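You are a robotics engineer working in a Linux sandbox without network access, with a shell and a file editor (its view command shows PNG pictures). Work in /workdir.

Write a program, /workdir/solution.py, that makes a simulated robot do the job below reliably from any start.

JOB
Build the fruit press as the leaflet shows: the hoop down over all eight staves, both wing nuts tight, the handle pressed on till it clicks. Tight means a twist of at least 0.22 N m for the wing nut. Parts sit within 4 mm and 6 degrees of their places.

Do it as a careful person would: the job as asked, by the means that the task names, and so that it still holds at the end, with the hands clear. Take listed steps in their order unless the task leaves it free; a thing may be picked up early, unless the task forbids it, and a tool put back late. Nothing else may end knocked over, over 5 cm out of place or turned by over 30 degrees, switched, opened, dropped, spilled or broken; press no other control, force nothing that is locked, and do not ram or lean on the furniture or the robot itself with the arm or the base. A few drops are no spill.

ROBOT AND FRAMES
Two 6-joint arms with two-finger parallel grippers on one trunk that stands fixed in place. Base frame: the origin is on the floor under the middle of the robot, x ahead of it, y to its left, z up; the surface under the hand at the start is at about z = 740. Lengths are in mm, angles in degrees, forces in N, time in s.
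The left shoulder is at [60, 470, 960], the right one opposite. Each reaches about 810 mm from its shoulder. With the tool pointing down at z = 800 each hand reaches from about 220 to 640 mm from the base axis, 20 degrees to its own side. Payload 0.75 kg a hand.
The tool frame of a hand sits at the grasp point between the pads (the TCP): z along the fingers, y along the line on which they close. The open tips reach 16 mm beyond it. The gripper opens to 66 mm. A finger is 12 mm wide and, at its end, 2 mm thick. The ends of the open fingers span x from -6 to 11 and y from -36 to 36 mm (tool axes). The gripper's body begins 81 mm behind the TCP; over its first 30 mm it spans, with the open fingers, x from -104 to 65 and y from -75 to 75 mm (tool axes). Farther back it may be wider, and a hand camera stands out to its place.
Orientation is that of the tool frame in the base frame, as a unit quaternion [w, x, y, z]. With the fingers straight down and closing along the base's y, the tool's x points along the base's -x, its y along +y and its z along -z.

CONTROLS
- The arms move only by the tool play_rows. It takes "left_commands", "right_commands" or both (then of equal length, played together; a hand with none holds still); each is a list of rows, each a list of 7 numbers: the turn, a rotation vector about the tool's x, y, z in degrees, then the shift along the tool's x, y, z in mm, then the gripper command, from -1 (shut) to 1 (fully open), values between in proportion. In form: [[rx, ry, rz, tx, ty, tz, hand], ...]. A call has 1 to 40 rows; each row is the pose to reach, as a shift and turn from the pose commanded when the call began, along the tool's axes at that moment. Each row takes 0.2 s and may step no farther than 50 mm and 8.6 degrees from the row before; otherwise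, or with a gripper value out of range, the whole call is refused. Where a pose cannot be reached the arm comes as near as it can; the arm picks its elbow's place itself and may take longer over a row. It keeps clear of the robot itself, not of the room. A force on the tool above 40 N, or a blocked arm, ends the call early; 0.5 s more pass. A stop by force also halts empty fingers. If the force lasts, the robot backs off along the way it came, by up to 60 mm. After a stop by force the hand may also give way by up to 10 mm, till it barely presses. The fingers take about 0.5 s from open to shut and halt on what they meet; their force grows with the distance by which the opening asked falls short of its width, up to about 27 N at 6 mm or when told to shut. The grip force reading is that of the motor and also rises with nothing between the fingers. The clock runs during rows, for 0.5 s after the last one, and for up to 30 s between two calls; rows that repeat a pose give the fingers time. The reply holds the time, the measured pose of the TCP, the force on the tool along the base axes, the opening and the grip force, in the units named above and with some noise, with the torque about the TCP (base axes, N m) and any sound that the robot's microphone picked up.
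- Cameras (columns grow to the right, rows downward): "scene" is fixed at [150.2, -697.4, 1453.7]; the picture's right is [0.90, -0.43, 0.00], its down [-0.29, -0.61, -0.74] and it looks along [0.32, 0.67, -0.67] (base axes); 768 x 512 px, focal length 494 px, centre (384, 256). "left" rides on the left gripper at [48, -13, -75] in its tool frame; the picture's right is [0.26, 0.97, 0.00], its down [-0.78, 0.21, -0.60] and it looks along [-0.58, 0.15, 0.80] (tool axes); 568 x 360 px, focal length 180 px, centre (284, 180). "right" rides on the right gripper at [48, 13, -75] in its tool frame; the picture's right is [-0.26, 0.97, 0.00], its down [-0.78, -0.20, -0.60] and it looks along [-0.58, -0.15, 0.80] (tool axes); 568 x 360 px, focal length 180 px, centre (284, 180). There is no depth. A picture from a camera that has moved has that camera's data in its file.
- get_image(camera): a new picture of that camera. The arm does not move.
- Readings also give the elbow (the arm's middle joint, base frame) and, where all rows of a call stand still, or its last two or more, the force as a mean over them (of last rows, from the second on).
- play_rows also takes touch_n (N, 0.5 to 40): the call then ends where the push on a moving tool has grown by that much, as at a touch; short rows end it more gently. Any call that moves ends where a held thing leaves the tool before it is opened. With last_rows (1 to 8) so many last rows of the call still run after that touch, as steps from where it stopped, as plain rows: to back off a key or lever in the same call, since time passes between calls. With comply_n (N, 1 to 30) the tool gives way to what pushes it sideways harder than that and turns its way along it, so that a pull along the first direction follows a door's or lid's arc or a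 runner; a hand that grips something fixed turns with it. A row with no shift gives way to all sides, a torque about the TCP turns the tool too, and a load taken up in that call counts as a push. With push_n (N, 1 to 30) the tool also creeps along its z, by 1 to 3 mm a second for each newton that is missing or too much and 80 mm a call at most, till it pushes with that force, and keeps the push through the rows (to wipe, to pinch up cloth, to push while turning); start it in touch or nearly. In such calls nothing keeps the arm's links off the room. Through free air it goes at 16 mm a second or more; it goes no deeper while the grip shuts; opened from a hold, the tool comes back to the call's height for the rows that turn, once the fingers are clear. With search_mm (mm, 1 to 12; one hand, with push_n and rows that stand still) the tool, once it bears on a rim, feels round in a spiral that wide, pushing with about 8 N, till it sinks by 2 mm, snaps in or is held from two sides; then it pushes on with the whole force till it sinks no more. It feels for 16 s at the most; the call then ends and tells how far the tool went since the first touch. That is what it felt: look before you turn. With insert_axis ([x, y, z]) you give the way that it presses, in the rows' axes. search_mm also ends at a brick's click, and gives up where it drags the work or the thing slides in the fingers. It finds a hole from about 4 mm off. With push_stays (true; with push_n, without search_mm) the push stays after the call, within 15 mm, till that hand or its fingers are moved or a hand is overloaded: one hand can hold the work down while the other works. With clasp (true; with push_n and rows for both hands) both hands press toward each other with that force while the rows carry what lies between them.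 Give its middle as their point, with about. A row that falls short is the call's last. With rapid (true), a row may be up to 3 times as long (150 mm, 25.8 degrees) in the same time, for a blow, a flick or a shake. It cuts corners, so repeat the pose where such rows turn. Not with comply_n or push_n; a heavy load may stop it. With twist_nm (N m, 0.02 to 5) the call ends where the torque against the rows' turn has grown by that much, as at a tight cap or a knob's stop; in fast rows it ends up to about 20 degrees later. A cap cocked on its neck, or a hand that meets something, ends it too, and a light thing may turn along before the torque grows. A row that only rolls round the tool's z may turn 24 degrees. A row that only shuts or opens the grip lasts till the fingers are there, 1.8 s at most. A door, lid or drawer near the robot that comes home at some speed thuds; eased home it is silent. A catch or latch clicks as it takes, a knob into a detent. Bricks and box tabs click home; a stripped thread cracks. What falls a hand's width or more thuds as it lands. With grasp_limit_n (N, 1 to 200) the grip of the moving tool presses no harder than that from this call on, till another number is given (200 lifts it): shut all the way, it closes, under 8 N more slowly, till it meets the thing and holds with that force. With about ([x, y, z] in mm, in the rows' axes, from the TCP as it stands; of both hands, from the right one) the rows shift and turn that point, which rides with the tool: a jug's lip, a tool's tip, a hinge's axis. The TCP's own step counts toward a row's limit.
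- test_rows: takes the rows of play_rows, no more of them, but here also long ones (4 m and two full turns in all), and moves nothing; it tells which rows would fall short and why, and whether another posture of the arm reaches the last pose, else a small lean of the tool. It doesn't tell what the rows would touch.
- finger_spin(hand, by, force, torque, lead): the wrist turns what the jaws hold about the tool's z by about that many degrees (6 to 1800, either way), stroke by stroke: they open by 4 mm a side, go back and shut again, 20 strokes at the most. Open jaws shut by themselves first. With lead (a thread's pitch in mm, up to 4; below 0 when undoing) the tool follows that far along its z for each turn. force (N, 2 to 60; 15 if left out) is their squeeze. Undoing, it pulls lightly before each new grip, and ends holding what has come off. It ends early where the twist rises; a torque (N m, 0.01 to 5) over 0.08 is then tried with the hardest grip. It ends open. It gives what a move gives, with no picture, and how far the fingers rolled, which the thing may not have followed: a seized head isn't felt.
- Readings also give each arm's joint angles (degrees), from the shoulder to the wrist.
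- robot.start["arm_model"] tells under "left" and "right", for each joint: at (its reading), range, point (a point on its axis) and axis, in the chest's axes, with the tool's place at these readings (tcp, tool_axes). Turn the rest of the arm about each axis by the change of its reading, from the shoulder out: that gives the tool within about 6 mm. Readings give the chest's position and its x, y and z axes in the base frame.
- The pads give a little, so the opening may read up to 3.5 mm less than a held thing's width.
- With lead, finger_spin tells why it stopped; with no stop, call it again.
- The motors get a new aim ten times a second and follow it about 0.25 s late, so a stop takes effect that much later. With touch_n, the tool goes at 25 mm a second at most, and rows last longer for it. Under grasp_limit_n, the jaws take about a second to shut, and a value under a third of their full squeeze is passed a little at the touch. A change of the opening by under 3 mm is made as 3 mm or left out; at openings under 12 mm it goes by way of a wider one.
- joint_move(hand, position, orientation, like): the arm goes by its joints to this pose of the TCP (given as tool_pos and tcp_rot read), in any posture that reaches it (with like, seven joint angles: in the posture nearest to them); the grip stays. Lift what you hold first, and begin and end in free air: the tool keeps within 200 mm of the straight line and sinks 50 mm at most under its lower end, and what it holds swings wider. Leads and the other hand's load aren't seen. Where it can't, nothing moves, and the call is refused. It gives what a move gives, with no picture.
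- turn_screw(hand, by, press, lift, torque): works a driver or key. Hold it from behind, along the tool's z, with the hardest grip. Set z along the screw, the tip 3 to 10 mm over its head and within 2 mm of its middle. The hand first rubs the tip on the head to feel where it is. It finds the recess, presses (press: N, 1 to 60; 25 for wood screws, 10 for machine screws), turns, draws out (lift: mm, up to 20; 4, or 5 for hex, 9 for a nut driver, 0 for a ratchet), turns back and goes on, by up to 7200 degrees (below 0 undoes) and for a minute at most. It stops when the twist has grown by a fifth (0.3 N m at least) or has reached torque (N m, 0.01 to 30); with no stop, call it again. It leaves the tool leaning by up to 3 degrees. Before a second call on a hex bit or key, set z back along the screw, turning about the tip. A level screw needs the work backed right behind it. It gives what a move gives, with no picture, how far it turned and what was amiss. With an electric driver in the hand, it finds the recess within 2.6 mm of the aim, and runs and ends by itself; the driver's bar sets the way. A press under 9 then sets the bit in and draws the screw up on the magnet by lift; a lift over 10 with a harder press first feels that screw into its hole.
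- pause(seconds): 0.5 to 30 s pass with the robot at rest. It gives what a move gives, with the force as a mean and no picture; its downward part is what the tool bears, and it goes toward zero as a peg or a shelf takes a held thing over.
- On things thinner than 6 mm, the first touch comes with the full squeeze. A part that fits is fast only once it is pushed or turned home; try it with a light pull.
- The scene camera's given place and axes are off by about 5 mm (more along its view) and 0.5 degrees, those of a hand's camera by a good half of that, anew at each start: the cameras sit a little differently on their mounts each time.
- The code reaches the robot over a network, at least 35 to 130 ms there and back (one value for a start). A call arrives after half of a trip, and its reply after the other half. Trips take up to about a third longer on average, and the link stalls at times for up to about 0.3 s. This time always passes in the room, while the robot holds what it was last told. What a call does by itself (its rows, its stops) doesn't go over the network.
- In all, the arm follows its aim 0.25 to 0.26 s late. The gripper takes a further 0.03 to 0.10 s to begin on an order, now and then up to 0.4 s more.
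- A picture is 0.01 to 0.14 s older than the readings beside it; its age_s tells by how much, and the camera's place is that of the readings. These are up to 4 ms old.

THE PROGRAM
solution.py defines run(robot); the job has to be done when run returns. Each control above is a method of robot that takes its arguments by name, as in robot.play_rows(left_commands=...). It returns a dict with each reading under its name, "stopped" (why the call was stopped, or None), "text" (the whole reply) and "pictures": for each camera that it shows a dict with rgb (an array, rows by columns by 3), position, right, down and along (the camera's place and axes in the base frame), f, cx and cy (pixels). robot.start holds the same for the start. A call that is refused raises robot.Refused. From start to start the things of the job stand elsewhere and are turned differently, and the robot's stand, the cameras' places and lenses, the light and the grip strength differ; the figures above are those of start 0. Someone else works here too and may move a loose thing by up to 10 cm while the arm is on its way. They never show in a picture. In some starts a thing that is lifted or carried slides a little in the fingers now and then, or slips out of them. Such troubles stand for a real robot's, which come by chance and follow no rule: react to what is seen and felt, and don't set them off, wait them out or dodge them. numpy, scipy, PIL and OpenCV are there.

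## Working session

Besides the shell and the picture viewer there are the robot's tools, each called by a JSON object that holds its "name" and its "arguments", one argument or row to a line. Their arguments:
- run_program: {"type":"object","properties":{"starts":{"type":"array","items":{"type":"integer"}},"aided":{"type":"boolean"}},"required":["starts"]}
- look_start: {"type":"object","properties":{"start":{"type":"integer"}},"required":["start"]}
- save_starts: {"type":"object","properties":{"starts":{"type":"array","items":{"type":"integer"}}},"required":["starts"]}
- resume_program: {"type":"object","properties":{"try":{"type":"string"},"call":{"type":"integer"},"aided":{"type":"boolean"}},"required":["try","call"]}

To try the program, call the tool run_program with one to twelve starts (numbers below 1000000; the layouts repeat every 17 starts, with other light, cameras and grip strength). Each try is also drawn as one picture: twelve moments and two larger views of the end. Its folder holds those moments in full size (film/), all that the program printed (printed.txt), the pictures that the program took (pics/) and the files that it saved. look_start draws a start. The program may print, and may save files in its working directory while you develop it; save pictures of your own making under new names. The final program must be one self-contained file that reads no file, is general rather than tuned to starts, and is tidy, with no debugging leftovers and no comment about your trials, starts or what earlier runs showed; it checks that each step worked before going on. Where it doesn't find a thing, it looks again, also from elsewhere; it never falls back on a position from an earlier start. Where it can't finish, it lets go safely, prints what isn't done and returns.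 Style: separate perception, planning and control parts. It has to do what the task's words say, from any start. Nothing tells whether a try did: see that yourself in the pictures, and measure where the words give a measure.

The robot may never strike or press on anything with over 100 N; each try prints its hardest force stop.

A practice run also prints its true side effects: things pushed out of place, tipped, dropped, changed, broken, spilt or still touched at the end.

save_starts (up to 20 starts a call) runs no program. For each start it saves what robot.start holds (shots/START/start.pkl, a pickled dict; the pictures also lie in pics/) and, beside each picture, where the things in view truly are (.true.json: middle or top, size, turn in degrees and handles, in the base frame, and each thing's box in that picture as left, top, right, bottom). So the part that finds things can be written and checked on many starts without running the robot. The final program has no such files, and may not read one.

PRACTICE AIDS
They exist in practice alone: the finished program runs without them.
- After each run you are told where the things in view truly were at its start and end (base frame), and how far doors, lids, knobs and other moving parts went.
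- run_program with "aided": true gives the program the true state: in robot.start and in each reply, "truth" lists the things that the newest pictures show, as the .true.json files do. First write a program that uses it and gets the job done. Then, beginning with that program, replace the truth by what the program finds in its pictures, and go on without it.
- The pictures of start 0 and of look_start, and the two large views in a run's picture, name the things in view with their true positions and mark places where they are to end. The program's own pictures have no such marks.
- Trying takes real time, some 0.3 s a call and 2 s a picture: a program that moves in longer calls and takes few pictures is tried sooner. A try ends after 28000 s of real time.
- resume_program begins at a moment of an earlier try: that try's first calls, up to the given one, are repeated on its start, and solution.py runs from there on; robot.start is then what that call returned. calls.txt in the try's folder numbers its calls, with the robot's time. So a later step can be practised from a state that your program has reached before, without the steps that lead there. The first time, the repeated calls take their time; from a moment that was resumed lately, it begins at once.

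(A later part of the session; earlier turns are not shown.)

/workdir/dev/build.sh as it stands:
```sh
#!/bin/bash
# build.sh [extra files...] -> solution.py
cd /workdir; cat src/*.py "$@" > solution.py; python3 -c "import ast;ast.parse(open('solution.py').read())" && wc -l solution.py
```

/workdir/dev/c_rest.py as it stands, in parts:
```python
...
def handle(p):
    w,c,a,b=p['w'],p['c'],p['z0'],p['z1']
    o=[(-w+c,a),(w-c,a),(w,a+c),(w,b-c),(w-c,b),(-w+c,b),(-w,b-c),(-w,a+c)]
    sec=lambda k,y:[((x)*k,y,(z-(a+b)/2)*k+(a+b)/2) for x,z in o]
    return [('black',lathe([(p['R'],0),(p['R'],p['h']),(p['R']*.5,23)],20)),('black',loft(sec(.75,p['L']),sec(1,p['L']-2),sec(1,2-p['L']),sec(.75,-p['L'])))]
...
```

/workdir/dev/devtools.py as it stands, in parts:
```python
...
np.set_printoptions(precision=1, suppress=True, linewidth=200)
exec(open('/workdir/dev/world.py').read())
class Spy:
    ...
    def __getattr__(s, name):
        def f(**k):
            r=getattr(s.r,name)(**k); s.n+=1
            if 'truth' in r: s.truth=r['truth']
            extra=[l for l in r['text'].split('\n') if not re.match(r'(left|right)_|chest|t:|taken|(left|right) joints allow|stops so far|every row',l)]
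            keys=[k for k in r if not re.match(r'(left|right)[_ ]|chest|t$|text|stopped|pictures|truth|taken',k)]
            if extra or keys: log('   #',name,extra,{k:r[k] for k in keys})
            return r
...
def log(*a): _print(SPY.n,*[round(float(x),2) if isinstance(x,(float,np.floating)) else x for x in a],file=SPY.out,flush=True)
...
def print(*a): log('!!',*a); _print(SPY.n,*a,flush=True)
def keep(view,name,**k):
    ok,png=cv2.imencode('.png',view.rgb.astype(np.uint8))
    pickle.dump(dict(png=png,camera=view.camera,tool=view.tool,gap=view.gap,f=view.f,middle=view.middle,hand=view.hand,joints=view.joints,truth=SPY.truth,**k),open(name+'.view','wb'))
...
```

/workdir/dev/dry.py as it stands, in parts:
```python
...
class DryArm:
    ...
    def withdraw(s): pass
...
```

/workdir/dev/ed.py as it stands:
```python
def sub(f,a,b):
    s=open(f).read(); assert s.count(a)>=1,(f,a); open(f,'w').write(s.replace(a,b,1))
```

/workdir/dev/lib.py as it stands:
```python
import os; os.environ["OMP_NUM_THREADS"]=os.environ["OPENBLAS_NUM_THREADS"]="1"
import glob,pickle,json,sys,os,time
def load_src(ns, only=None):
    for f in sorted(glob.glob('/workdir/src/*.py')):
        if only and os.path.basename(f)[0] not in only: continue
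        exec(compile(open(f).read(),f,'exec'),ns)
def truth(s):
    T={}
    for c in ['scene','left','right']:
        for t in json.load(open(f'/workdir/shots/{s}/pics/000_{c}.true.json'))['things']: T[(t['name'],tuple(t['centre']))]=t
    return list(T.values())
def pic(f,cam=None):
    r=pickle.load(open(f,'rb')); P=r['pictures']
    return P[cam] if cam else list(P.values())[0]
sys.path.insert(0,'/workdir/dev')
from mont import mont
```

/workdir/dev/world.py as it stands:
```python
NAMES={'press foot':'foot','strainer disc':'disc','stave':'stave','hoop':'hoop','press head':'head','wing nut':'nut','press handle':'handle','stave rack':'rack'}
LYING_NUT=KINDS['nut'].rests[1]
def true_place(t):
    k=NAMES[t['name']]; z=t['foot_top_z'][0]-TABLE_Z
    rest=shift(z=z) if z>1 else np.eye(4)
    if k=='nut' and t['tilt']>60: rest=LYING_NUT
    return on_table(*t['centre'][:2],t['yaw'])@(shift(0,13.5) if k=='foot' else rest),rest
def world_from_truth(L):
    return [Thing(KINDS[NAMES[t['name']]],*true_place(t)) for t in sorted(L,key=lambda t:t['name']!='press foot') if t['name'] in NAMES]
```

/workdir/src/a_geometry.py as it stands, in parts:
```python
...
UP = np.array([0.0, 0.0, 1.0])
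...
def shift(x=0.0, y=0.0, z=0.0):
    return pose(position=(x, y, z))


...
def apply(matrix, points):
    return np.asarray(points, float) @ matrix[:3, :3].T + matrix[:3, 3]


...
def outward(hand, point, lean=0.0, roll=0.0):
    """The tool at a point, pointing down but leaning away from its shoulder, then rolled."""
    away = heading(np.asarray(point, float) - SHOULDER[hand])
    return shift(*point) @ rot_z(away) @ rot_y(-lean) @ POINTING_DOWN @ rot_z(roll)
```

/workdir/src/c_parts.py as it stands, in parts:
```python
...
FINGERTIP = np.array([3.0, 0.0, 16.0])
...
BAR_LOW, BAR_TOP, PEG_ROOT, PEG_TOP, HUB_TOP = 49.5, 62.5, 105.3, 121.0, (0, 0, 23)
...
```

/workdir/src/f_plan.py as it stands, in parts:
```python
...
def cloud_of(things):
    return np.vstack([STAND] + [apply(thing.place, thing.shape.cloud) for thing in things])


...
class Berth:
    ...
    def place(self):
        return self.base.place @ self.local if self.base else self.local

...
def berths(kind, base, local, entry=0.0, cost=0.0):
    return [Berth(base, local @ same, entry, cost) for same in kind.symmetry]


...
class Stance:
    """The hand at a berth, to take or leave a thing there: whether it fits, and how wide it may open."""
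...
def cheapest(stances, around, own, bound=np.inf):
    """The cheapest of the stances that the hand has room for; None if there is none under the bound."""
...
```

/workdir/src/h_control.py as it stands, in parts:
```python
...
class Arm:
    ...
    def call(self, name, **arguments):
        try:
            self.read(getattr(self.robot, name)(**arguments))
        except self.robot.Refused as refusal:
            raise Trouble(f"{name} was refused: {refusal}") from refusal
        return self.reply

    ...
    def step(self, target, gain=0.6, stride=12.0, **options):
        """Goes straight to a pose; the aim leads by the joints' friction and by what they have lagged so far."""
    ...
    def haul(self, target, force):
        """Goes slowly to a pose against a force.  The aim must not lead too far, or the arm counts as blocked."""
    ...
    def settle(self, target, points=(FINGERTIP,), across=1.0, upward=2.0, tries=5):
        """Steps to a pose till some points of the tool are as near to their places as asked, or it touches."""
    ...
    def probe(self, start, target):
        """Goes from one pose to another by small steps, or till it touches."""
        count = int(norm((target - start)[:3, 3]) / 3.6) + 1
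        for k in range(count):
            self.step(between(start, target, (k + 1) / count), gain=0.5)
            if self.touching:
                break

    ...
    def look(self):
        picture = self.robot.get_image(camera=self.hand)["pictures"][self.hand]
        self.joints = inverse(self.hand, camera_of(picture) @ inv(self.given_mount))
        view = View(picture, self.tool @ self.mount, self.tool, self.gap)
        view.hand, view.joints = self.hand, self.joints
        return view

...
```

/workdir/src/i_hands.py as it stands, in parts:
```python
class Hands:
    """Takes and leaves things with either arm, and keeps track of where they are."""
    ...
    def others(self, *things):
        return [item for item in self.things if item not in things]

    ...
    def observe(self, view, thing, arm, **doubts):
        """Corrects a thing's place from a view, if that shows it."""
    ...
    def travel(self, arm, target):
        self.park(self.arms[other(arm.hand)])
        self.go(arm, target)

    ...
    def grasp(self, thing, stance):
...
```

```bash
cd /workdir; awk '/STEP fit_handle/{p=1} p' runs/036_start1/log.txt | cut -c1-230 | head -110
```

```text
936 ===== STEP fit_handle
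936 checkpoint
936 checkpoint
936 == GRASP handle left hub 20 0.0 cost 0.22 open 50 [509.1 411.6 751.5]
937    # play_rows [] {'stops so far': 1}
938    # play_rows [] {'stops so far': 1}
939 track handle 0.6 230 moved [-0.9  1.3 -0.2] [ 0.5  0.3 -0.7]
940    # play_rows [] {'stops so far': 1}
940   step to [510.1 419.2 773.6] miss [1.5 3.2 2.4] F [1.5 1.  1.6] gap 50.1
941    # play_rows [] {'stops so far': 1}
941   step to [510.1 419.2 773.6] miss [1.  1.2 0.5] F [1.5 0.6 1.7] gap 50.1
942 track handle 0.58 242 moved [0.  0.  0.8] [ 0.3 -0.3 -0.2]
943    # play_rows [] {'stops so far': 1}
943   step to [508.7 414.4 760.3] miss [0.8 0.5 0.8] F [1.7 0.4 1.7] gap 50.1
944    # play_rows [] {'stops so far': 1}
944   step to [508.4 413.3 757.2] miss [0.2 0.6 1. ] F [1.1 0.9 2. ] gap 50.1
945    # play_rows [] {'stops so far': 1}
945   step to [508.1 412.3 754. ] miss [-0.1  0.2 -0.4] F [ 1.4 -0.9  1.3] gap 50.1
946    # play_rows [] {'stops so far': 1}
946   step to [507.8 411.2 750.9] miss [-0.2  0.9 -0.1] F [-0.5  0.2  1.3] gap 50.1
947    # play_rows [] {'stops so far': 1}
947   step to [507.8 411.2 750.9] miss [-0.8  0.2 -0.9] F [-3.6  0.5  1.8] gap 50.1
948    # play_rows [] {'stops so far': 1}
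949    # play_rows [] {'stops so far': 1}
949   grip 0 24.9
950    # play_rows [] {'stops so far': 1}
950   step to [508.3 413.  748.6] miss [2.4 1.  1.2] F [ 3.9  0.  -3.8] gap 24.9
951    # play_rows [] {'stops so far': 1}
951   step to [508.3 413.  758.6] miss [1.9 1.3 0.6] F [ 6.9 -0.5 -2.4] gap 24.9
952    # play_rows [] {'stops so far': 1}
952   step to [508.3 413.  770.6] miss [-1.3  0.1 -1.1] F [ 3.2 -0.4 -3.2] gap 24.9
953 held handle 0.53 199 slack 1 [-0.4  0.1 -0.3  1.2  1.7  0. ]
953 held handle 0.53 200 slack 3.0 [-0.4  0.2 -0.2  1.6  1.9 -0.1]
953 == LEAVE head cost 3.6 open 50 [363.   12.3 989. ]
954    # play_rows [] {'stops so far': 1}
955 held handle 0.53 205 slack 1 [ 0.2  0.5  0.5  3.6 -0.6 -1.4]
955 held handle 0.53 206 slack 3.0 [ 0.3  0.8  0.9  5.  -1.4 -1.9]
955 track head 0.73 301 moved [1.5 0.9 1.2] [-0.1 -0.3 -0.4]
956    # play_rows [] {'stops so far': 1}
956   step to [ 364.2   13.3 1007.2] miss [-3.4  0.2 -2.8] F [-4.5  9.5 -5.1] gap 24.9
957    # play_rows [] {'stops so far': 1}
957   step to [ 364.2   13.3 1007.2] miss [-2.2 -0.8 -2.2] F [-5.7  7.7 -3.7] gap 24.9
958    # play_rows [] {'stops so far': 1}
958   step to [ 364.2   13.3 1007.2] miss [-1.1 -0.3 -0.9] F [-5.2  9.3 -4.8] gap 24.9
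959 held handle 0.51 206 slack 1 [ 0.2  0.5  0.6  3.7 -0.7 -1.4]
959 held handle 0.5 213 slack 3.0 [ 0.2  0.7  1.1  4.5 -1.6 -1.6]
959 track head 0.73 313 moved [ 0.1  0.3 -0.3] [-0.   0.1  0. ]
960    # play_rows [] {'stops so far': 1}
960   step to [ 364.4   13.6 1001.9] miss [ 0.4 -0.7 -1.8] F [ 3.  -4.6  1.9] gap 24.9
961    # play_rows [] {'stops so far': 1}
961   step to [364.4  13.6 998.5] miss [0.5 0.2 2.9] F [  5.6 -10.5   2. ] gap 24.9
962    # play_rows [] {'stops so far': 1}
962   step to [364.4  13.6 995.2] miss [0.3 1.1 2.6] F [  5.4 -11.1   2.3] gap 24.9
963    # play_rows [] {'stops so far': 1}
963   step to [364.4  13.6 991.9] miss [-0.3 -0.7 -2.2] F [ 0.4 -2.1  2.2] gap 24.9
964 held handle 0.47 206 slack 1 [ 0.   0.1  0.9  2.8 -0.5 -1.1]
964 held handle 0.48 208 slack 3.0 [ -0.8  -3.6   2.8 -11.5  -0.8   1.8]
964 track head 0.71 338 moved [-0.3  0.1  0.2] [-0. -0. -0.]
965    # play_rows [] {'stops so far': 1}
965   step to [364.1  13.7 987. ] miss [ 0.1 -0.9  1.8] F [  6.  -10.2   3.7] gap 24.9
966    # play_rows [] {'stops so far': 1}
967    # play_rows [] {'stops so far': 1}
967   grip 50 50.1
968    # play_rows [] {'stops so far': 1}
968   step to [ 356.4   13.  1016.5] miss [-0.1  2.  -8.5] F [-0.3  0.9 -3.6] gap 50.1
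969    # play_rows [] {'stops so far': 1}
969   step to [ 345.5   12.1 1047.7] miss [-1.   0.   3.1] F [-4.   8.9 -4. ] gap 50.1
970 track head 0.66 332 moved [ 0.2 -0.2  0.1] [ 0.1 -0.   0.1]
970 track handle 0.57 226 moved [-0.4  0.3 -5. ] [-1.8  0.5 -0.3]
970 == LEFT handle [ 364.2   13.4 1001.6] -72 [([364.0, 9.0, 994.0], 108.0, 0)] foot [([350.0, 5.0, 845.0], -72.0, 0)]
970 checkpoint
971    # play_rows [] {'stops so far': 1}
972 track handle 0.51 268 moved [ 2.1 -0.8 -6.6] [-0.1  0.2 -0.3]
973    # play_rows [] {'stops so far': 1}
973   step to [ 366.3   12.7 1018.5] miss [-2.4 -1.3  0.9] F [ 5.5 -7.9  2.1] gap 0.0
974    # play_rows [] {'stops so far': 1}
974   step to [ 366.3   12.7 1018.5] miss [-1.1  0.3  0.2] F [-2.6  3.6 -0.6] gap 0.0
975    # play_rows [] {'stops so far': 1}
975   step to [ 366.3   12.7 1018.5] miss [-0.7 -0.1 -1.3] F [-4.5  5.3 -3.1] gap 0.0
976 track handle 0.49 274 moved [-0.1  0.1 -0. ] [-0.2 -0.1 -0.1]
977    # play_rows [] {'stops so far': 1}
977   step to [ 366.2   12.8 1010.4] miss [ 0.8  0.  -0.1] F [ 1.3 -1.9  2.5] gap 0.0
978    # play_rows [] {'stops so far': 1}
978   step to [ 366.2   12.8 1007.8] miss [0.7 0.2 1.7] F [ 5.4 -8.1  2.9] gap 0.0
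979    # play_rows [] {'stops so far': 1}
979   step to [ 366.2   12.8 1005.1] miss [0.8 0.1 4.4] F [ 3.8 -7.2  3.6] gap 0.0
980    # play_rows [] {'stops so far': 1}
980   step to [ 366.2   12.8 1002.4] miss [ 1.1 -0.3  6.7] F [0.3 0.  8.5] gap 0.0
981    # play_rows [] {'stops so far': 1}
981   haul [-0. -0. -8.] [ 0.5 -1.6 14. ] [ 367.    14.1 1008. ]
982    # play_rows [] {'stops so far': 1}
982   haul [ -0.  -0. -12.] [ 0.7 -0.3 18.4] [ 366.4   14.3 1007.8]
983    # play_rows [] {'stops so far': 1}
983   haul [ -0.  -0. -16.] [ 1.2 -2.4 25.4] [ 366.4   14.3 1007.8]
984    # play_rows [] {'stops so far': 1}
984   haul [ -0.  -0. -20.] [ 2.4 -4.5 30.4] [ 366.4   14.4 1007.8]
985    # play_rows [] {'stops so far': 1}
985   haul [ -0.  -0. -24.] [-0.9 -0.3 30.6] [ 366.3   14.4 1007.8]
986    # play_rows ['stopped in row 2 (left hand): the force on the tool passed its limit at 40 N (the readings are from after the stop); the commanded pose is now the measured one'] {'stops so far': '2, the hardest at 40 N'}
987    # play_rows [] {'stops so far': '2, the hardest at 40 N'}
988    # play_rows [] {'stops so far': '2, the hardest at 40 N'}
988   step to [ 359.2   24.6 1051.6] miss [0.3 2.1 9.3] F [ 0.6 -0.4 -3.1] gap 0.0
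989    # joint_move [] {'stops so far': '2, the hardest at 40 N'}
990 track handle 0.49 246 moved [ 0. -0.  0.] [ 0.2  0.1 -1.3]
990 !! Trying again: the handle has not clicked.
991    # play_rows [] {'stops so far': '2, the hardest at 40 N'}
992    # play_rows [] {'stops so far': '2, the hardest at 40 N'}
992   step to [ 351.4   37.6 1097.8] miss [-0.2  1.3 -2.5] F [-1.1 -0.2 -2.8] gap 0.0
992 checkpoint
993    # play_rows [] {'stops so far': '2, the hardest at 40 N'}
```

View /workdir/runs/036_start1/film.png

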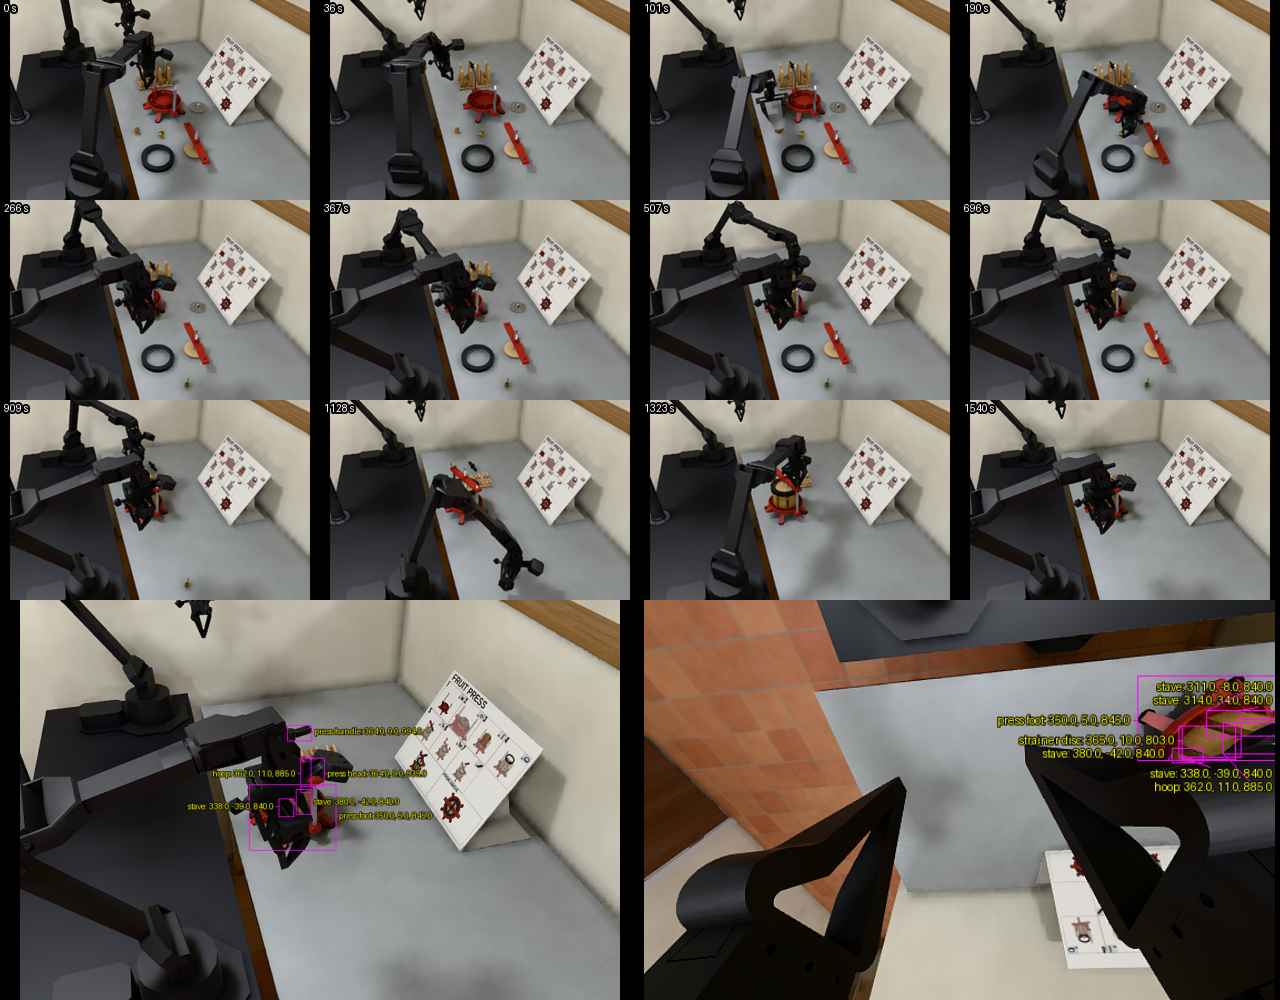

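```bash
cd /workdir && cat runs/036_start*/log.txt | grep '#' | grep -v "\[\] {'stops so far': [^,]*\(, the hardest at [0-9]* N'\)\?}" | cut -c1-330; cd dev; python3 - <<'EOF'
from calib import *
for f in sorted(glob.glob('/workdir/runs/036_start1/*handle.view')):
    d=pickle.load(open(f,'rb'))
    print(os.path.basename(f),[(t['name'],t['centre'],t['foot_top_z'],t['yaw'],t['tilt']) for t in d['truth'] if t['name'] in('press handle','press head')])
print([t for t in d['truth'] if t['name'] in('press handle','press head','wing nut')])
EOF
```

```text
161    # play_rows ['stopped in row 1 (left hand): the arm was blocked; the commanded pose is now the measured one'] {'stops so far': 1}
789    # play_rows ['stopped in row 25 (left hand): the torque grew by the amount asked; the commanded pose is now the measured one'] {'stops so far': 1}
795    # play_rows ['stopped in row 4 (left hand): the held thing left the tool; the commanded pose is now the measured one'] {'stops so far': 1}
807    # play_rows ['stopped in row 11 (left hand): the torque grew by the amount asked; the commanded pose is now the measured one'] {'stops so far': 1}
811    # play_rows ['stopped in row 4 (left hand): the held thing left the tool; the commanded pose is now the measured one'] {'stops so far': 1}
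823    # play_rows ['stopped in row 11 (left hand): the torque grew by the amount asked; the commanded pose is now the measured one'] {'stops so far': 1}
976    # play_rows ['stopped in row 23 (right hand): the torque grew by the amount asked; the commanded pose is now the measured one'] {'stops so far': 1}
981    # play_rows ['stopped in row 4 (right hand): the held thing left the tool; the commanded pose is now the measured one'] {'stops so far': 1}
993    # play_rows ['stopped in row 11 (right hand): the torque grew by the amount asked; the commanded pose is now the measured one'] {'stops so far': 1}
996    # play_rows ['stopped in row 4 (right hand): the held thing left the tool; the commanded pose is now the measured one'] {'stops so far': 1}
166    # play_rows ['stopped in row 2 (left hand): the arm was blocked; the commanded pose is now the measured one'] {'stops so far': 1}
774    # play_rows ['stopped in row 23 (left hand): the torque grew by the amount asked; the commanded pose is now the measured one'] {'stops so far': 1}
925    # play_rows ['stopped in row 30 (right hand): the torque grew by the amount asked; the commanded pose is now the measured one'] {'stops so far': 1}
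986    # play_rows ['stopped in row 2 (left hand): the force on the tool passed its limit at 40 N (the readings are from after the stop); the commanded pose is now the measured one'] {'stops so far': '2, the hardest at 40 N'}
1008    # play_rows ['stopped in row 2 (left hand): the force on the tool passed its limit at 40 N (the readings are from after the stop); the commanded pose is now the measured one'] {'stops so far': '3, the hardest at 40 N'}
1028    # play_rows ['stopped in row 2 (left hand): the force on the tool passed its limit at 40 N (the readings are from after the stop); the commanded pose is now the measured one'] {'stops so far': '4, the hardest at 40 N'}
1052    # play_rows ['stopped in row 2 (left hand): the force on the tool passed its limit at 44 N (the readings are from after the stop); the commanded pose is now the measured one'] {'stops so far': '5, the hardest at 44 N'}
165    # play_rows ['stopped in row 2 (right hand): the arm was blocked; the commanded pose is now the measured one'] {'stops so far': 1}
172    # play_rows ['stopped in row 2 (right hand): the held thing left the tool; the commanded pose is now the measured one'] {}
131    # play_rows ['stopped in row 2 (right hand): the arm was blocked; the commanded pose is now the measured one'] {'stops so far': 1}
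162    # play_rows ['stopped in row 2 (right hand): the arm was blocked; the commanded pose is now the measured one'] {'stops so far': 1}
738    # play_rows ['stopped in row 7 (left hand): the torque grew by the amount asked; the commanded pose is now the measured one'] {'stops so far': 1}
741    # play_rows ['stopped in row 3 (left hand): the held thing left the tool; the commanded pose is now the measured one'] {'stops so far': 1}
753    # play_rows ['stopped in row 6 (left hand): the torque grew by the amount asked; the commanded pose is now the measured one'] {'stops so far': 1}
757    # play_rows ['stopped in row 3 (left hand): the held thing left the tool; the commanded pose is now the measured one'] {'stops so far': 1}
767    # play_rows ['stopped in row 6 (left hand): the torque grew by the amount asked; the commanded pose is now the measured one'] {'stops so far': 1}
769    # play_rows ['stopped in row 4 (left hand): the held thing left the tool; the commanded pose is now the measured one'] {'stops so far': 1}
779    # play_rows ['stopped in row 7 (left hand): the torque grew by the amount asked; the commanded pose is now the measured one'] {'stops so far': 1}
783    # play_rows ['stopped in row 3 (left hand): the held thing left the tool; the commanded pose is now the measured one'] {'stops so far': 1}
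0939_handle.view [('press head', [364.0, 9.0, 935.0], [875.0, 996.0], -72.0, 0), ('press handle', [509.0, 406.0, 751.0], [740.0, 763.0], 7.0, 0)]
0942_handle.view [('press head', [364.0, 9.0, 935.0], [875.0, 996.0], -72.0, 0), ('press handle', [509.0, 406.0, 751.0], [740.0, 763.0], 7.0, 0)]
0953_held1_handle.view [('press head', [364.0, 9.0, 935.0], [875.0, 996.0], -72.0, 0), ('press handle', [507.0, 406.0, 781.0], [769.0, 792.0], 7.0, 0)]
0953_held3_handle.view [('press head', [364.0, 9.0, 935.0], [875.0, 996.0], -72.0, 0), ('press handle', [507.0, 406.0, 781.0], [769.0, 792.0], 7.0, 0)]
0955_held1_handle.view [('press head', [364.0, 9.0, 935.0], [875.0, 996.0], -72.0, 0), ('press handle', [362.0, 9.0, 1025.0], [1011.0, 1039.0], 110.0, 2)]
0955_held3_handle.view [('press head', [364.0, 9.0, 935.0], [875.0, 996.0], -72.0, 0), ('press handle', [362.0, 9.0, 1025.0], [1011.0, 1039.0], 110.0, 2)]
0959_held1_handle.view [('press head', [364.0, 9.0, 935.0], [875.0, 996.0], -72.0, 0), ('press handle', [364.0, 8.0, 1015.0], [1001.0, 1029.0], 109.0, 4)]
0959_held3_handle.view [('press head', [364.0, 9.0, 935.0], [875.0, 996.0], -72.0, 0), ('press handle', [364.0, 8.0, 1015.0], [1001.0, 1029.0], 109.0, 4)]
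0964_held1_handle.view [('press head', [364.0, 9.0, 935.0], [875.0, 996.0], -72.0, 0), ('press handle', [364.0, 9.0, 998.0], [984.0, 1012.0], 109.0, 4)]
0964_held3_handle.view [('press head', [364.0, 9.0, 935.0], [875.0, 996.0], -72.0, 0), ('press handle', [364.0, 9.0, 998.0], [984.0, 1012.0], 109.0, 4)]
0970_handle.view [('press head', [364.0, 9.0, 935.0], [875.0, 996.0], -72.0, 0), ('press handle', [364.0, 9.0, 994.0], [982.0, 1005.0], 108.0, 0)]
0972_handle.view [('press head', [364.0, 9.0, 935.0], [875.0, 996.0], -72.0, 0), ('press handle', [364.0, 9.0, 994.0], [982.0, 1005.0], 108.0, 0)]
0976_handle.view [('press head', [364.0, 9.0, 935.0], [875.0, 996.0], -72.0, 0), ('press handle', [364.0, 9.0, 994.0], [982.0, 1005.0], 108.0, 0)]
0990_handle.view [('press head', [364.0, 9.0, 935.0], [875.0, 996.0], -72.0, 0), ('press handle', [364.0, 9.0, 994.0], [982.0, 1005.0], 107.0, 0)]
0994_handle.view [('press head', [364.0, 9.0, 935.0], [875.0, 996.0], -72.0, 0), ('press handle', [364.0, 9.0, 994.0], [982.0, 1005.0], 107.0, 0)]
0998_handle.view [('press head', [364.0, 9.0, 935.0], [875.0, 996.0], -72.0, 0), ('press handle', [364.0, 9.0, 994.0], [982.0, 1005.0], 107.0, 0)]
1012_handle.view [('press head', [364.0, 9.0, 935.0], [875.0, 996.0], -72.0, 0), ('press handle', [364.0, 9.0, 994.0], [982.0, 1005.0], 107.0, 0)]
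1016_handle.view [('press head', [364.0, 9.0, 935.0], [875.0, 996.0], -72.0, 0), ('press handle', [364.0, 9.0, 994.0], [982.0, 1005.0], 107.0, 0)]
1018_handle.view [('press head', [364.0, 9.0, 935.0], [875.0, 996.0], -72.0, 0), ('press handle', [364.0, 9.0, 994.0], [982.0, 1005.0], 107.0, 0)]
1032_handle.view [('press head', [364.0, 9.0, 935.0], [875.0, 996.0], -72.0, 0), ('press handle', [364.0, 9.0, 994.0], [982.0, 1005.0], 108.0, 0)]
1036_handle.view [('press head', [364.0, 9.0, 935.0], [875.0, 996.0], -72.0, 0), ('press handle', [364.0, 9.0, 994.0], [982.0, 1005.0], 108.0, 0)]
1040_handle.view [('press head', [364.0, 9.0, 935.0], [875.0, 996.0], -72.0, 0), ('press handle', [364.0, 9.0, 994.0], [982.0, 1005.0], 108.0, 0)]
1056_handle.view [('press head', [364.0, 9.0, 935.0], [875.0, 996.0], -72.0, 0), ('press handle', [364.0, 9.0, 994.0], [982.0, 1005.0], 107.0, 0)]
[{'name': 'press head', 'centre': [364.0, 9.0, 935.0], 'size': [232.0, 92.0, 121.0], 'yaw': -72.0, 'tilt': 0, 'foot_top_z': [875.0, 996.0]}, {'name': 'wing nut', 'centre': [331.0, 104.0, 950.0], 'size': [42.0, 18.0, 22.0], 'yaw': -65.0, 'tilt': 0, 'foot_top_z': [939.0, 961.0]}, {'name': 'wing nut', 'centre': [394.0, -86.0, 950.0], 'size': [42.0, 18.0, 22.0], 'yaw': 177.0, 'tilt': 0, 'foot_top_z': [939.0, 961.0]}, {'name': 'press handle', 'centre': [364.0, 9.0, 994.0], 'size': [26.0, 110.0, 23.0], 'yaw': 107.0, 'tilt': 0, 'foot_top_z': [982.0, 1005.0]}]
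```

```bash
cd /workdir && ls runs/036_start1 | grep -v "view$\|ckpt" ; sed -n '975,990p' runs/036_start1/calls.txt | cut -c1-300; grep -rl "click\|thud\|heard\|sound" runs/*/calls.txt runs/*/printed.txt runs/*/log.txt 2>/dev/null | head; python3 -c "
import pickle
d=pickle.load(open('/workdir/shots/1/start.pkl','rb')); print(d.keys()); print(d['text'])"; grep -h "every row" -r runs/0[0-2]*/*.txt | cut -c1-200 | sort | uniq -c | sort -rn | head
```

```text
calls.txt
film
film.png
log.txt
pics
printed.txt
solution.py
975 1451.6 s play_rows
976 1451.8 s get_image
977 1453.1 s play_rows
978 1454.0 s play_rows
979 1454.8 s play_rows
980 1455.9 s play_rows
981 1457.2 s play_rows
982 1458.5 s play_rows
983 1459.6 s play_rows
984 1460.6 s play_rows
985 1461.7 s play_rows
986 1463.2 s play_rows
987 1464.0 s play_rows
988 1465.7 s play_rows
989 1466.6 s joint_move
990 1466.7 s get_image
runs/036_start1/printed.txt
runs/036_start1/log.txt
dict_keys(['stopped', 'text', 't', 'left_tool_pos', 'left_tcp_rot', 'left_contact_force', 'left_wrist_torque', 'left_finger_gap', 'left_grip_force', 'left_joint angles', 'left_elbow', 'right_tool_pos', 'right_tcp_rot', 'right_contact_force', 'right_wrist_torque', 'right_finger_gap', 'right_grip_force', 'right_joint angles', 'right_elbow', 'chest position', 'chest axes', 'pictures', 'arm_model'])
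t: 0.0
left_tool_pos: [337.1, 248.0, 1035.0]
left_tcp_rot: [-0.008, 0.001, 1.0, 0.006]
left_contact_force: [-0.2, 0.0, -0.3]
left_wrist_torque: [0.01, 0.0, -0.01]
left_finger_gap: 66.0
left_grip_force: 0.1
left_joint angles: [38.7, 0.1, 0.0, 94.7, 0.0, 86.4, 38.5]
left_elbow: [106.9, 432.0, 1260.0]
right_tool_pos: [339.1, -94.8, 990.9]
right_tcp_rot: [-0.007, -0.004, 1.0, -0.009]
right_contact_force: [-1.1, -0.5, -0.3]
right_wrist_torque: [0.01, 0.04, 0.02]
right_finger_gap: 66.0
right_grip_force: 0.0
right_joint angles: [53.3, 23.2, 0.0, 70.9, 0.1, 87.1, 52.9]
right_elbow: [162.9, -330.8, 1212.0]
chest position: [0.2, -0.1, 960.0]
chest axes: [[1.0, 0.0, 0.0], [0.0, 1.0, 0.0], [0.0, 0.0, 1.0]]
      1 {'stopped': None, 'text': 'every row is in reach', 'every row is in reach': '', 'truth': [{'name': 'press foot', 'centre': [441.0, -8.0, 845.0], 'size': [228.0, 197.0, 211.0], 'yaw': -79.0, 'tilt': 0,
```

```bash
cd /workdir && ls -la v | head -40; ls runs | head -50; ls runs/001*/ runs/002*/ runs/003*/ | head -60
```

```text
total 12756
drwxr-xr-x 2 agent agent    4096 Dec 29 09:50 .
drwxr-xr-x 9 agent agent    4096 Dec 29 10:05 ..
-rw-r--r-- 1 agent agent  677283 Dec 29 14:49 a.png
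-rw-r--r-- 1 agent agent  867646 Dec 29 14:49 b.png
-rw-r--r-- 1 agent agent 1501201 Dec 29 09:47 leaf.png
-rw-r--r-- 1 agent agent 3096549 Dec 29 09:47 m0.png
-rw-r--r-- 1 agent agent 3337268 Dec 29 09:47 m1.png
-rw-r--r-- 1 agent agent 3565281 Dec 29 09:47 m2.png
002_start8
003_start0
004_start1
005_start0
005_start9
006_start12
006_start13
007_start11
007_start13
008_start13
009_start13
010_start13
011_start13
012_start13
013_start13
014_start13
015_start13
016_start13
017_start13
018_start13
019_start13
020_start13
021_start13
022_start13
023_start13
024_start13
025_start13
026_start13
027_start13
028_start13
029_start13
030_start13
031_start13
032_start13
033_start0
033_start1
033_start10
033_start11
033_start2
033_start3
033_start4
033_start5
033_start6
033_start7
033_start8
033_start9
034_start0
034_start10
034_start3
034_start6
runs/002_start8/:
pics

runs/003_start0/:
calls.txt
disc_0.pkl
film
film.png
foot_a.pkl
foot_b.pkl
foot_c.pkl
foot_d.pkl
handle_0.pkl
handle_1.pkl
handle_2.pkl
head_0.pkl
head_1.pkl
head_2.pkl
head_3.pkl
hoop_0.pkl
hoop_1.pkl
log.pkl
nut_0.pkl
nut_1.pkl
nut_2.pkl
nut_3.pkl
nut_4.pkl
nut_5.pkl
nut_6.pkl
pics
printed.txt
rack_0.pkl
rack_1.pkl
rack_2.pkl
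rack_3.pkl
scene0.pkl
scene1.pkl
solution.pyls: cannot access 'runs/001*/': No such file or directory
```

View /workdir/v/leaf.png

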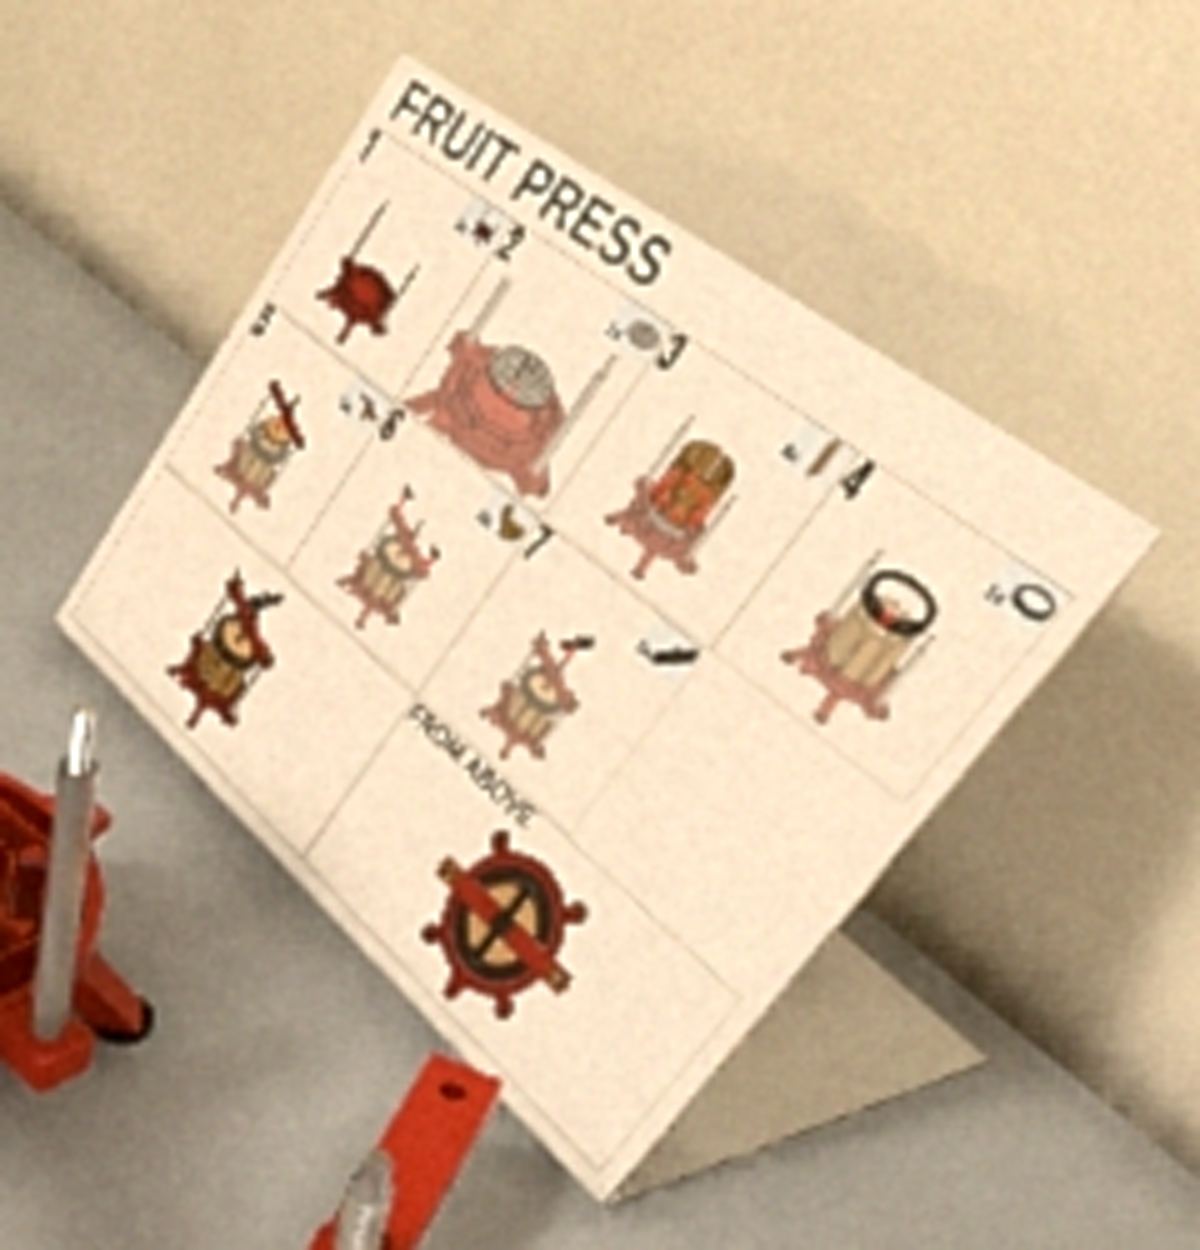

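```bash
cd /workdir && python3 - <<'EOF'
import sys; sys.path.insert(0,'/workdir/dev')
from ed import sub
f='/workdir/dev/devtools.py'
sub(f,"""|text|stopped|pictures|truth|taken'""","""|text|stopped|pictures|truth|taken|stops so far'""")
sub(f,"""|stops so far|every row',l)]""","""|stops so far|every row is in reach$',l)]""")
EOF
cat > dev/e13.py <<'EOF'
def tz(): return [(t['centre'],t['foot_top_z'],t['yaw'],t['tilt']) for t in SPY.truth if t['name']=='press handle']
def press(H,t):
    arm=H.arms['left']; lean=16
    def tool_at(h): return outward(arm.hand,apply(t.place,HUB_TOP)+h*UP,lean)@shift(*-FINGERTIP)
    arm.opening=0.; H.travel(arm,tool_at(30))
    H.observe(arm.look(),t.seat,arm); t.place=t.seat.place@shift(z=107); keep(arm.look(),'a')
    arm.settle(tool_at(4)); arm.probe(tool_at(4),tool_at(-4)); arm.look(); log(tz())
    for n in (10,20,30,30):
        try:
            r=arm.call('play_rows',left_commands=[[0,0,0,0,0,0,-1]]*10,push_n=n); log(n,arm.force,apply(arm.tool,FINGERTIP)); log(r['text']); arm.look(); log(tz())
        except Trouble as e: log(e)
    arm.aim=arm.joints; arm.adrift=True; arm.withdraw()
    # pull test
    g=[g for g in t.kind.grasps if g.name=='hub' and g.lean==20][0]
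    st=cheapest([Stance('left',g,b,True) for b in berths(t.kind,t.seat,shift(z=107))],cloud_of(H.others(t)),t.shape.cloud)
    H.grasp(t,st); T=arm.tool
    for z in (3,6,9,12):
        arm.step(shift(z=z)@T,gain=0); arm.look(); log(z,arm.force,tz())
    keep(arm.look(),'b')
Hands.press=press
EOF
echo 036_start1/ckpt_970.pkl > dev/resume.txt; dev/build.sh dev/devtools.py dev/e13.py
```

```text
2232 solution.py
```

{"name": "resume_program", "arguments": {
  "try": "036_start1",
  "call": 970,
  "aided": true
}}

```text
start 1: the program crashed; ended at 1470 s after 20 calls; force stops 0; side effects: fp handle is still touched; fp nut does not stay where it was left; picture: runs/037_start1/film.png
truly, at the start (base frame, mm): press foot middle [441.0, -8.0, 845.0], turned -79.0 degrees; strainer disc middle [626.0, -44.0, 753.0], turned -170.0 degrees; stave middle [401.0, 281.0, 802.0], turned -95.0 degrees; stave middle [451.0, 277.0, 802.0], turned -95.0 degrees; stave middle [501.0, 273.0, 802.0], turned -95.0 degrees; stave middle [551.0, 269.0, 802.0], turned -95.0 degrees; stave middle [395.0, 211.0, 802.0], turned -95.0 degrees; stave middle [445.0, 207.0, 802.0], turned -95.0 degrees; stave middle [495.0, 203.0, 802.0], turned -95.0 degrees; stave middle [545.0, 199.0, 802.0], turned -95.0 degrees; hoop middle [331.0, -312.0, 749.0], turned -159.0 degrees; press head middle [497.0, -313.0, 800.0], turned -92.0 degrees; wing nut middle [287.0, -131.0, 749.0], turned 90.0 degrees; wing nut middle [387.0, -182.0, 749.0], turned 74.0 degrees; press handle middle [509.0, 406.0, 751.0], turned 7.0 degrees; stave rack middle [473.0, 240.0, 753.0], turned -95.0 degrees
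truly, at the end (base frame, mm): press foot middle [349.0, 7.0, 847.0], turned -72.0 degrees; strainer disc middle [365.0, 12.0, 805.0], turned 165.0 degrees; stave middle [313.0, 36.0, 841.0], turned -116.0 degrees; stave middle [338.0, -37.0, 843.0], turned 153.0 degrees; stave middle [414.0, 29.0, 842.0], turned -71.0 degrees; stave middle [387.0, 60.0, 841.0], turned 153.0 degrees; stave middle [310.0, -6.0, 842.0], turned -71.0 degrees; stave middle [379.0, -40.0, 843.0], turned -162.0 degrees; hoop middle [361.0, 14.0, 887.0], turned 31.0 degrees; press head middle [363.0, 13.0, 937.0], turned -72.0 degrees; wing nut middle [392.0, -81.0, 954.0], turned 177.0 degrees; press handle middle [362.0, 14.0, 994.0], turned 109.0 degrees; stave rack middle [473.0, 240.0, 753.0], turned -94.0 degrees
Traceback (most recent call last):
  File "solution.py", line 2211, in run
    try: JOB.run()
         ~~~~~~~^^
  File "solution.py", line 1989, in run
    self.persist(self.steps[0][0])
    ~~~~~~~~~~~~^^^^^^^^^^^^^^^^^^
  File "solution.py", line 2157, in g
    try: r=f(*a,**k)
           ~^^^^^^^^
  File "solution.py", line 2005, in persist
    return step()
  File "solution.py", line 2117, in fit_handle
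    self.hands.press(handle)
    ~~~~~~~~~~~~~~~~^^^^^^^^
  File "solution.py", line 2228, in press
    H.grasp(t,st); T=arm.tool
    ~~~~~~~^^^^^^
  File "solution.py", line 2155, in g
    if before: before(*a,**k)
               ~~~~~~^^^^^^^^
  File "solution.py", line 2187, in <lambda>
    wrapf(Hands,'grasp',before=lambda H,t,s:log('== GRASP',t.name,s.hand,s.grasp.name,s.grasp.lean,s.grasp.skew,'cost',s.cost,'open',s.opening,t.centre))
                                                                  ^^^^^^
AttributeError: 'NoneType' object has no attribute 'hand'
```

```bash
cd /workdir; cat runs/037_start1/log.txt | cut -c1-250 | grep -v "^\(left\|right\)\|^chest"
```

```text
970 ===== STEP fit_handle
970 checkpoint
972 track head 0.51 246 moved [ 1.3  0.3 -0.2] [ 0.   0.1 -0.1]
974   step to [ 365.6   13.7 1011. ] miss [-1.5 -0.5  0.3] F [ 5.  -8.3  2.4] gap 0.0
975   step to [ 365.6   13.7 1011. ] miss [-0.8 -0.4  0.3] F [ 4.1 -6.3  1.6] gap 0.0
976   step to [ 365.6   13.7 1008.3] miss [-0.2  0.5  2. ] F [ 4.6 -7.8  3.1] gap 0.0
977   step to [ 365.6   13.7 1005.7] miss [ 0.6 -0.3  3.3] F [ 4.  -7.2  4.8] gap 0.0
978   step to [ 365.6   13.7 1003. ] miss [ 0.6 -0.4  6. ] F [ 3.7 -7.   5.4] gap 0.0
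979 [([364.0, 9.0, 994.0], [982.0, 1005.0], 108.0, 0)]
980 10 [-0.9  0.4 11.3] [ 367.4   11.3 1008.7]
980 t: 1457.0
stops so far: 1
981 [([364.0, 8.0, 994.0], [982.0, 1006.0], 107.0, 1)]
982 20 [-3.3  5.9 20.3] [ 372.3    3.5 1007.7]
982 t: 1459.9
stops so far: 1
983 [([364.0, 8.0, 993.0], [979.0, 1008.0], 106.0, 6)]
984    # play_rows ['heard: snap'] {'heard': 'snap'}
984 30 [ 3.1 -4.3 21.8] [383.4 -14.5 983. ]
984 t: 1462.8
heard: snap
stops so far: 1
985 [([364.0, 9.0, 993.0], [981.0, 1004.0], 109.0, 0)]
986 30 [-0.2 -0.5 27.7] [390.6 -25.9 963.5]
986 t: 1465.7
stops so far: 1
987 [([364.0, 9.0, 993.0], [981.0, 1004.0], 109.0, 0)]
989   step to [381.4 -12.3 999.8] miss [  4.5  -0.8 -34.1] F [ 16.1 -18.6   3.3] gap 0.0
990 cpu 0.59
```

```bash
cd /workdir
cat > dev/e13.py <<'EOF'
def tz(): return [(t['centre'],t['foot_top_z'],t['yaw'],t['tilt']) for t in SPY.truth if t['name']=='press handle']
def press(H,t):
    arm=H.arms['left']; lean=14
    def tool_at(h,y=0,z=23): return outward(arm.hand,apply(t.place,(0,y,z))+h*UP,lean)@shift(*-FINGERTIP)
    arm.opening=0.; H.travel(arm,tool_at(30))
    H.observe(arm.look(),t.seat,arm); t.place=t.seat.place@shift(z=107)
    for y,z in ((0,23),(25,16),(-25,16),(45,16),(-45,16)):
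        arm.settle(tool_at(12,y,z)); arm.settle(tool_at(4,y,z)); arm.probe(tool_at(4,y,z),tool_at(-4,y,z)); arm.look(); log('AT',y,tz())
        touch=arm.tool
        try:
            for n in (4,8,12,16,20,22,24,26)[:8 if y==0 else 4]:
                arm.haul(shift(z=(arm.tool-touch)[2,3])@touch,-n*UP)
                if 'heard' in arm.reply: break
                arm.call('pause',seconds=1.5); log('  mean',arm.force,apply(arm.tool,FINGERTIP))
                if 'heard' in arm.reply: break
                if n%8==0: arm.look(); log(tz())
        except Stopped as e: log(e)
        done='heard' in arm.reply
        arm.look(); log(tz()); arm.withdraw(); arm.look(); log(tz())
        if done: break
Hands.press=press
EOF
dev/build.sh dev/devtools.py dev/e13.py
```

```text
2233 solution.py
```

{"name": "resume_program", "arguments": {
  "try": "036_start1",
  "call": 970,
  "aided": true
}}

```text
start 1: the program ran to its end; ended at 1591 s after 125 calls; force stops 0; side effects: none; picture: runs/038_start1/film.png
truly, at the start (base frame, mm): press foot middle [441.0, -8.0, 845.0], turned -79.0 degrees; strainer disc middle [626.0, -44.0, 753.0], turned -170.0 degrees; stave middle [401.0, 281.0, 802.0], turned -95.0 degrees; stave middle [451.0, 277.0, 802.0], turned -95.0 degrees; stave middle [501.0, 273.0, 802.0], turned -95.0 degrees; stave middle [551.0, 269.0, 802.0], turned -95.0 degrees; stave middle [395.0, 211.0, 802.0], turned -95.0 degrees; stave middle [445.0, 207.0, 802.0], turned -95.0 degrees; stave middle [495.0, 203.0, 802.0], turned -95.0 degrees; stave middle [545.0, 199.0, 802.0], turned -95.0 degrees; hoop middle [331.0, -312.0, 749.0], turned -159.0 degrees; press head middle [497.0, -313.0, 800.0], turned -92.0 degrees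; wing nut middle [287.0, -131.0, 749.0], turned 90.0 degrees; wing nut middle [387.0, -182.0, 749.0], turned 74.0 degrees; press handle middle [509.0, 406.0, 751.0], turned 7.0 degrees; stave rack middle [473.0, 240.0, 753.0], turned -95.0 degrees
truly, at the end (base frame, mm): press foot middle [350.0, 5.0, 845.0], turned -72.0 degrees; strainer disc middle [365.0, 10.0, 803.0], turned 165.0 degrees; stave middle [314.0, 34.0, 840.0], turned -116.0 degrees; stave middle [338.0, -39.0, 840.0], turned 153.0 degrees; stave middle [415.0, 27.0, 840.0], turned -71.0 degrees; stave middle [310.0, -8.0, 840.0], turned -71.0 degrees; stave middle [380.0, -42.0, 840.0], turned -162.0 degrees; hoop middle [362.0, 11.0, 885.0], turned 31.0 degrees; press head middle [364.0, 9.0, 935.0], turned -72.0 degrees; wing nut middle [331.0, 104.0, 950.0], turned -64.0 degrees; press handle middle [364.0, 9.0, 994.0], turned 109.0 degrees
1094 The press is built.
```

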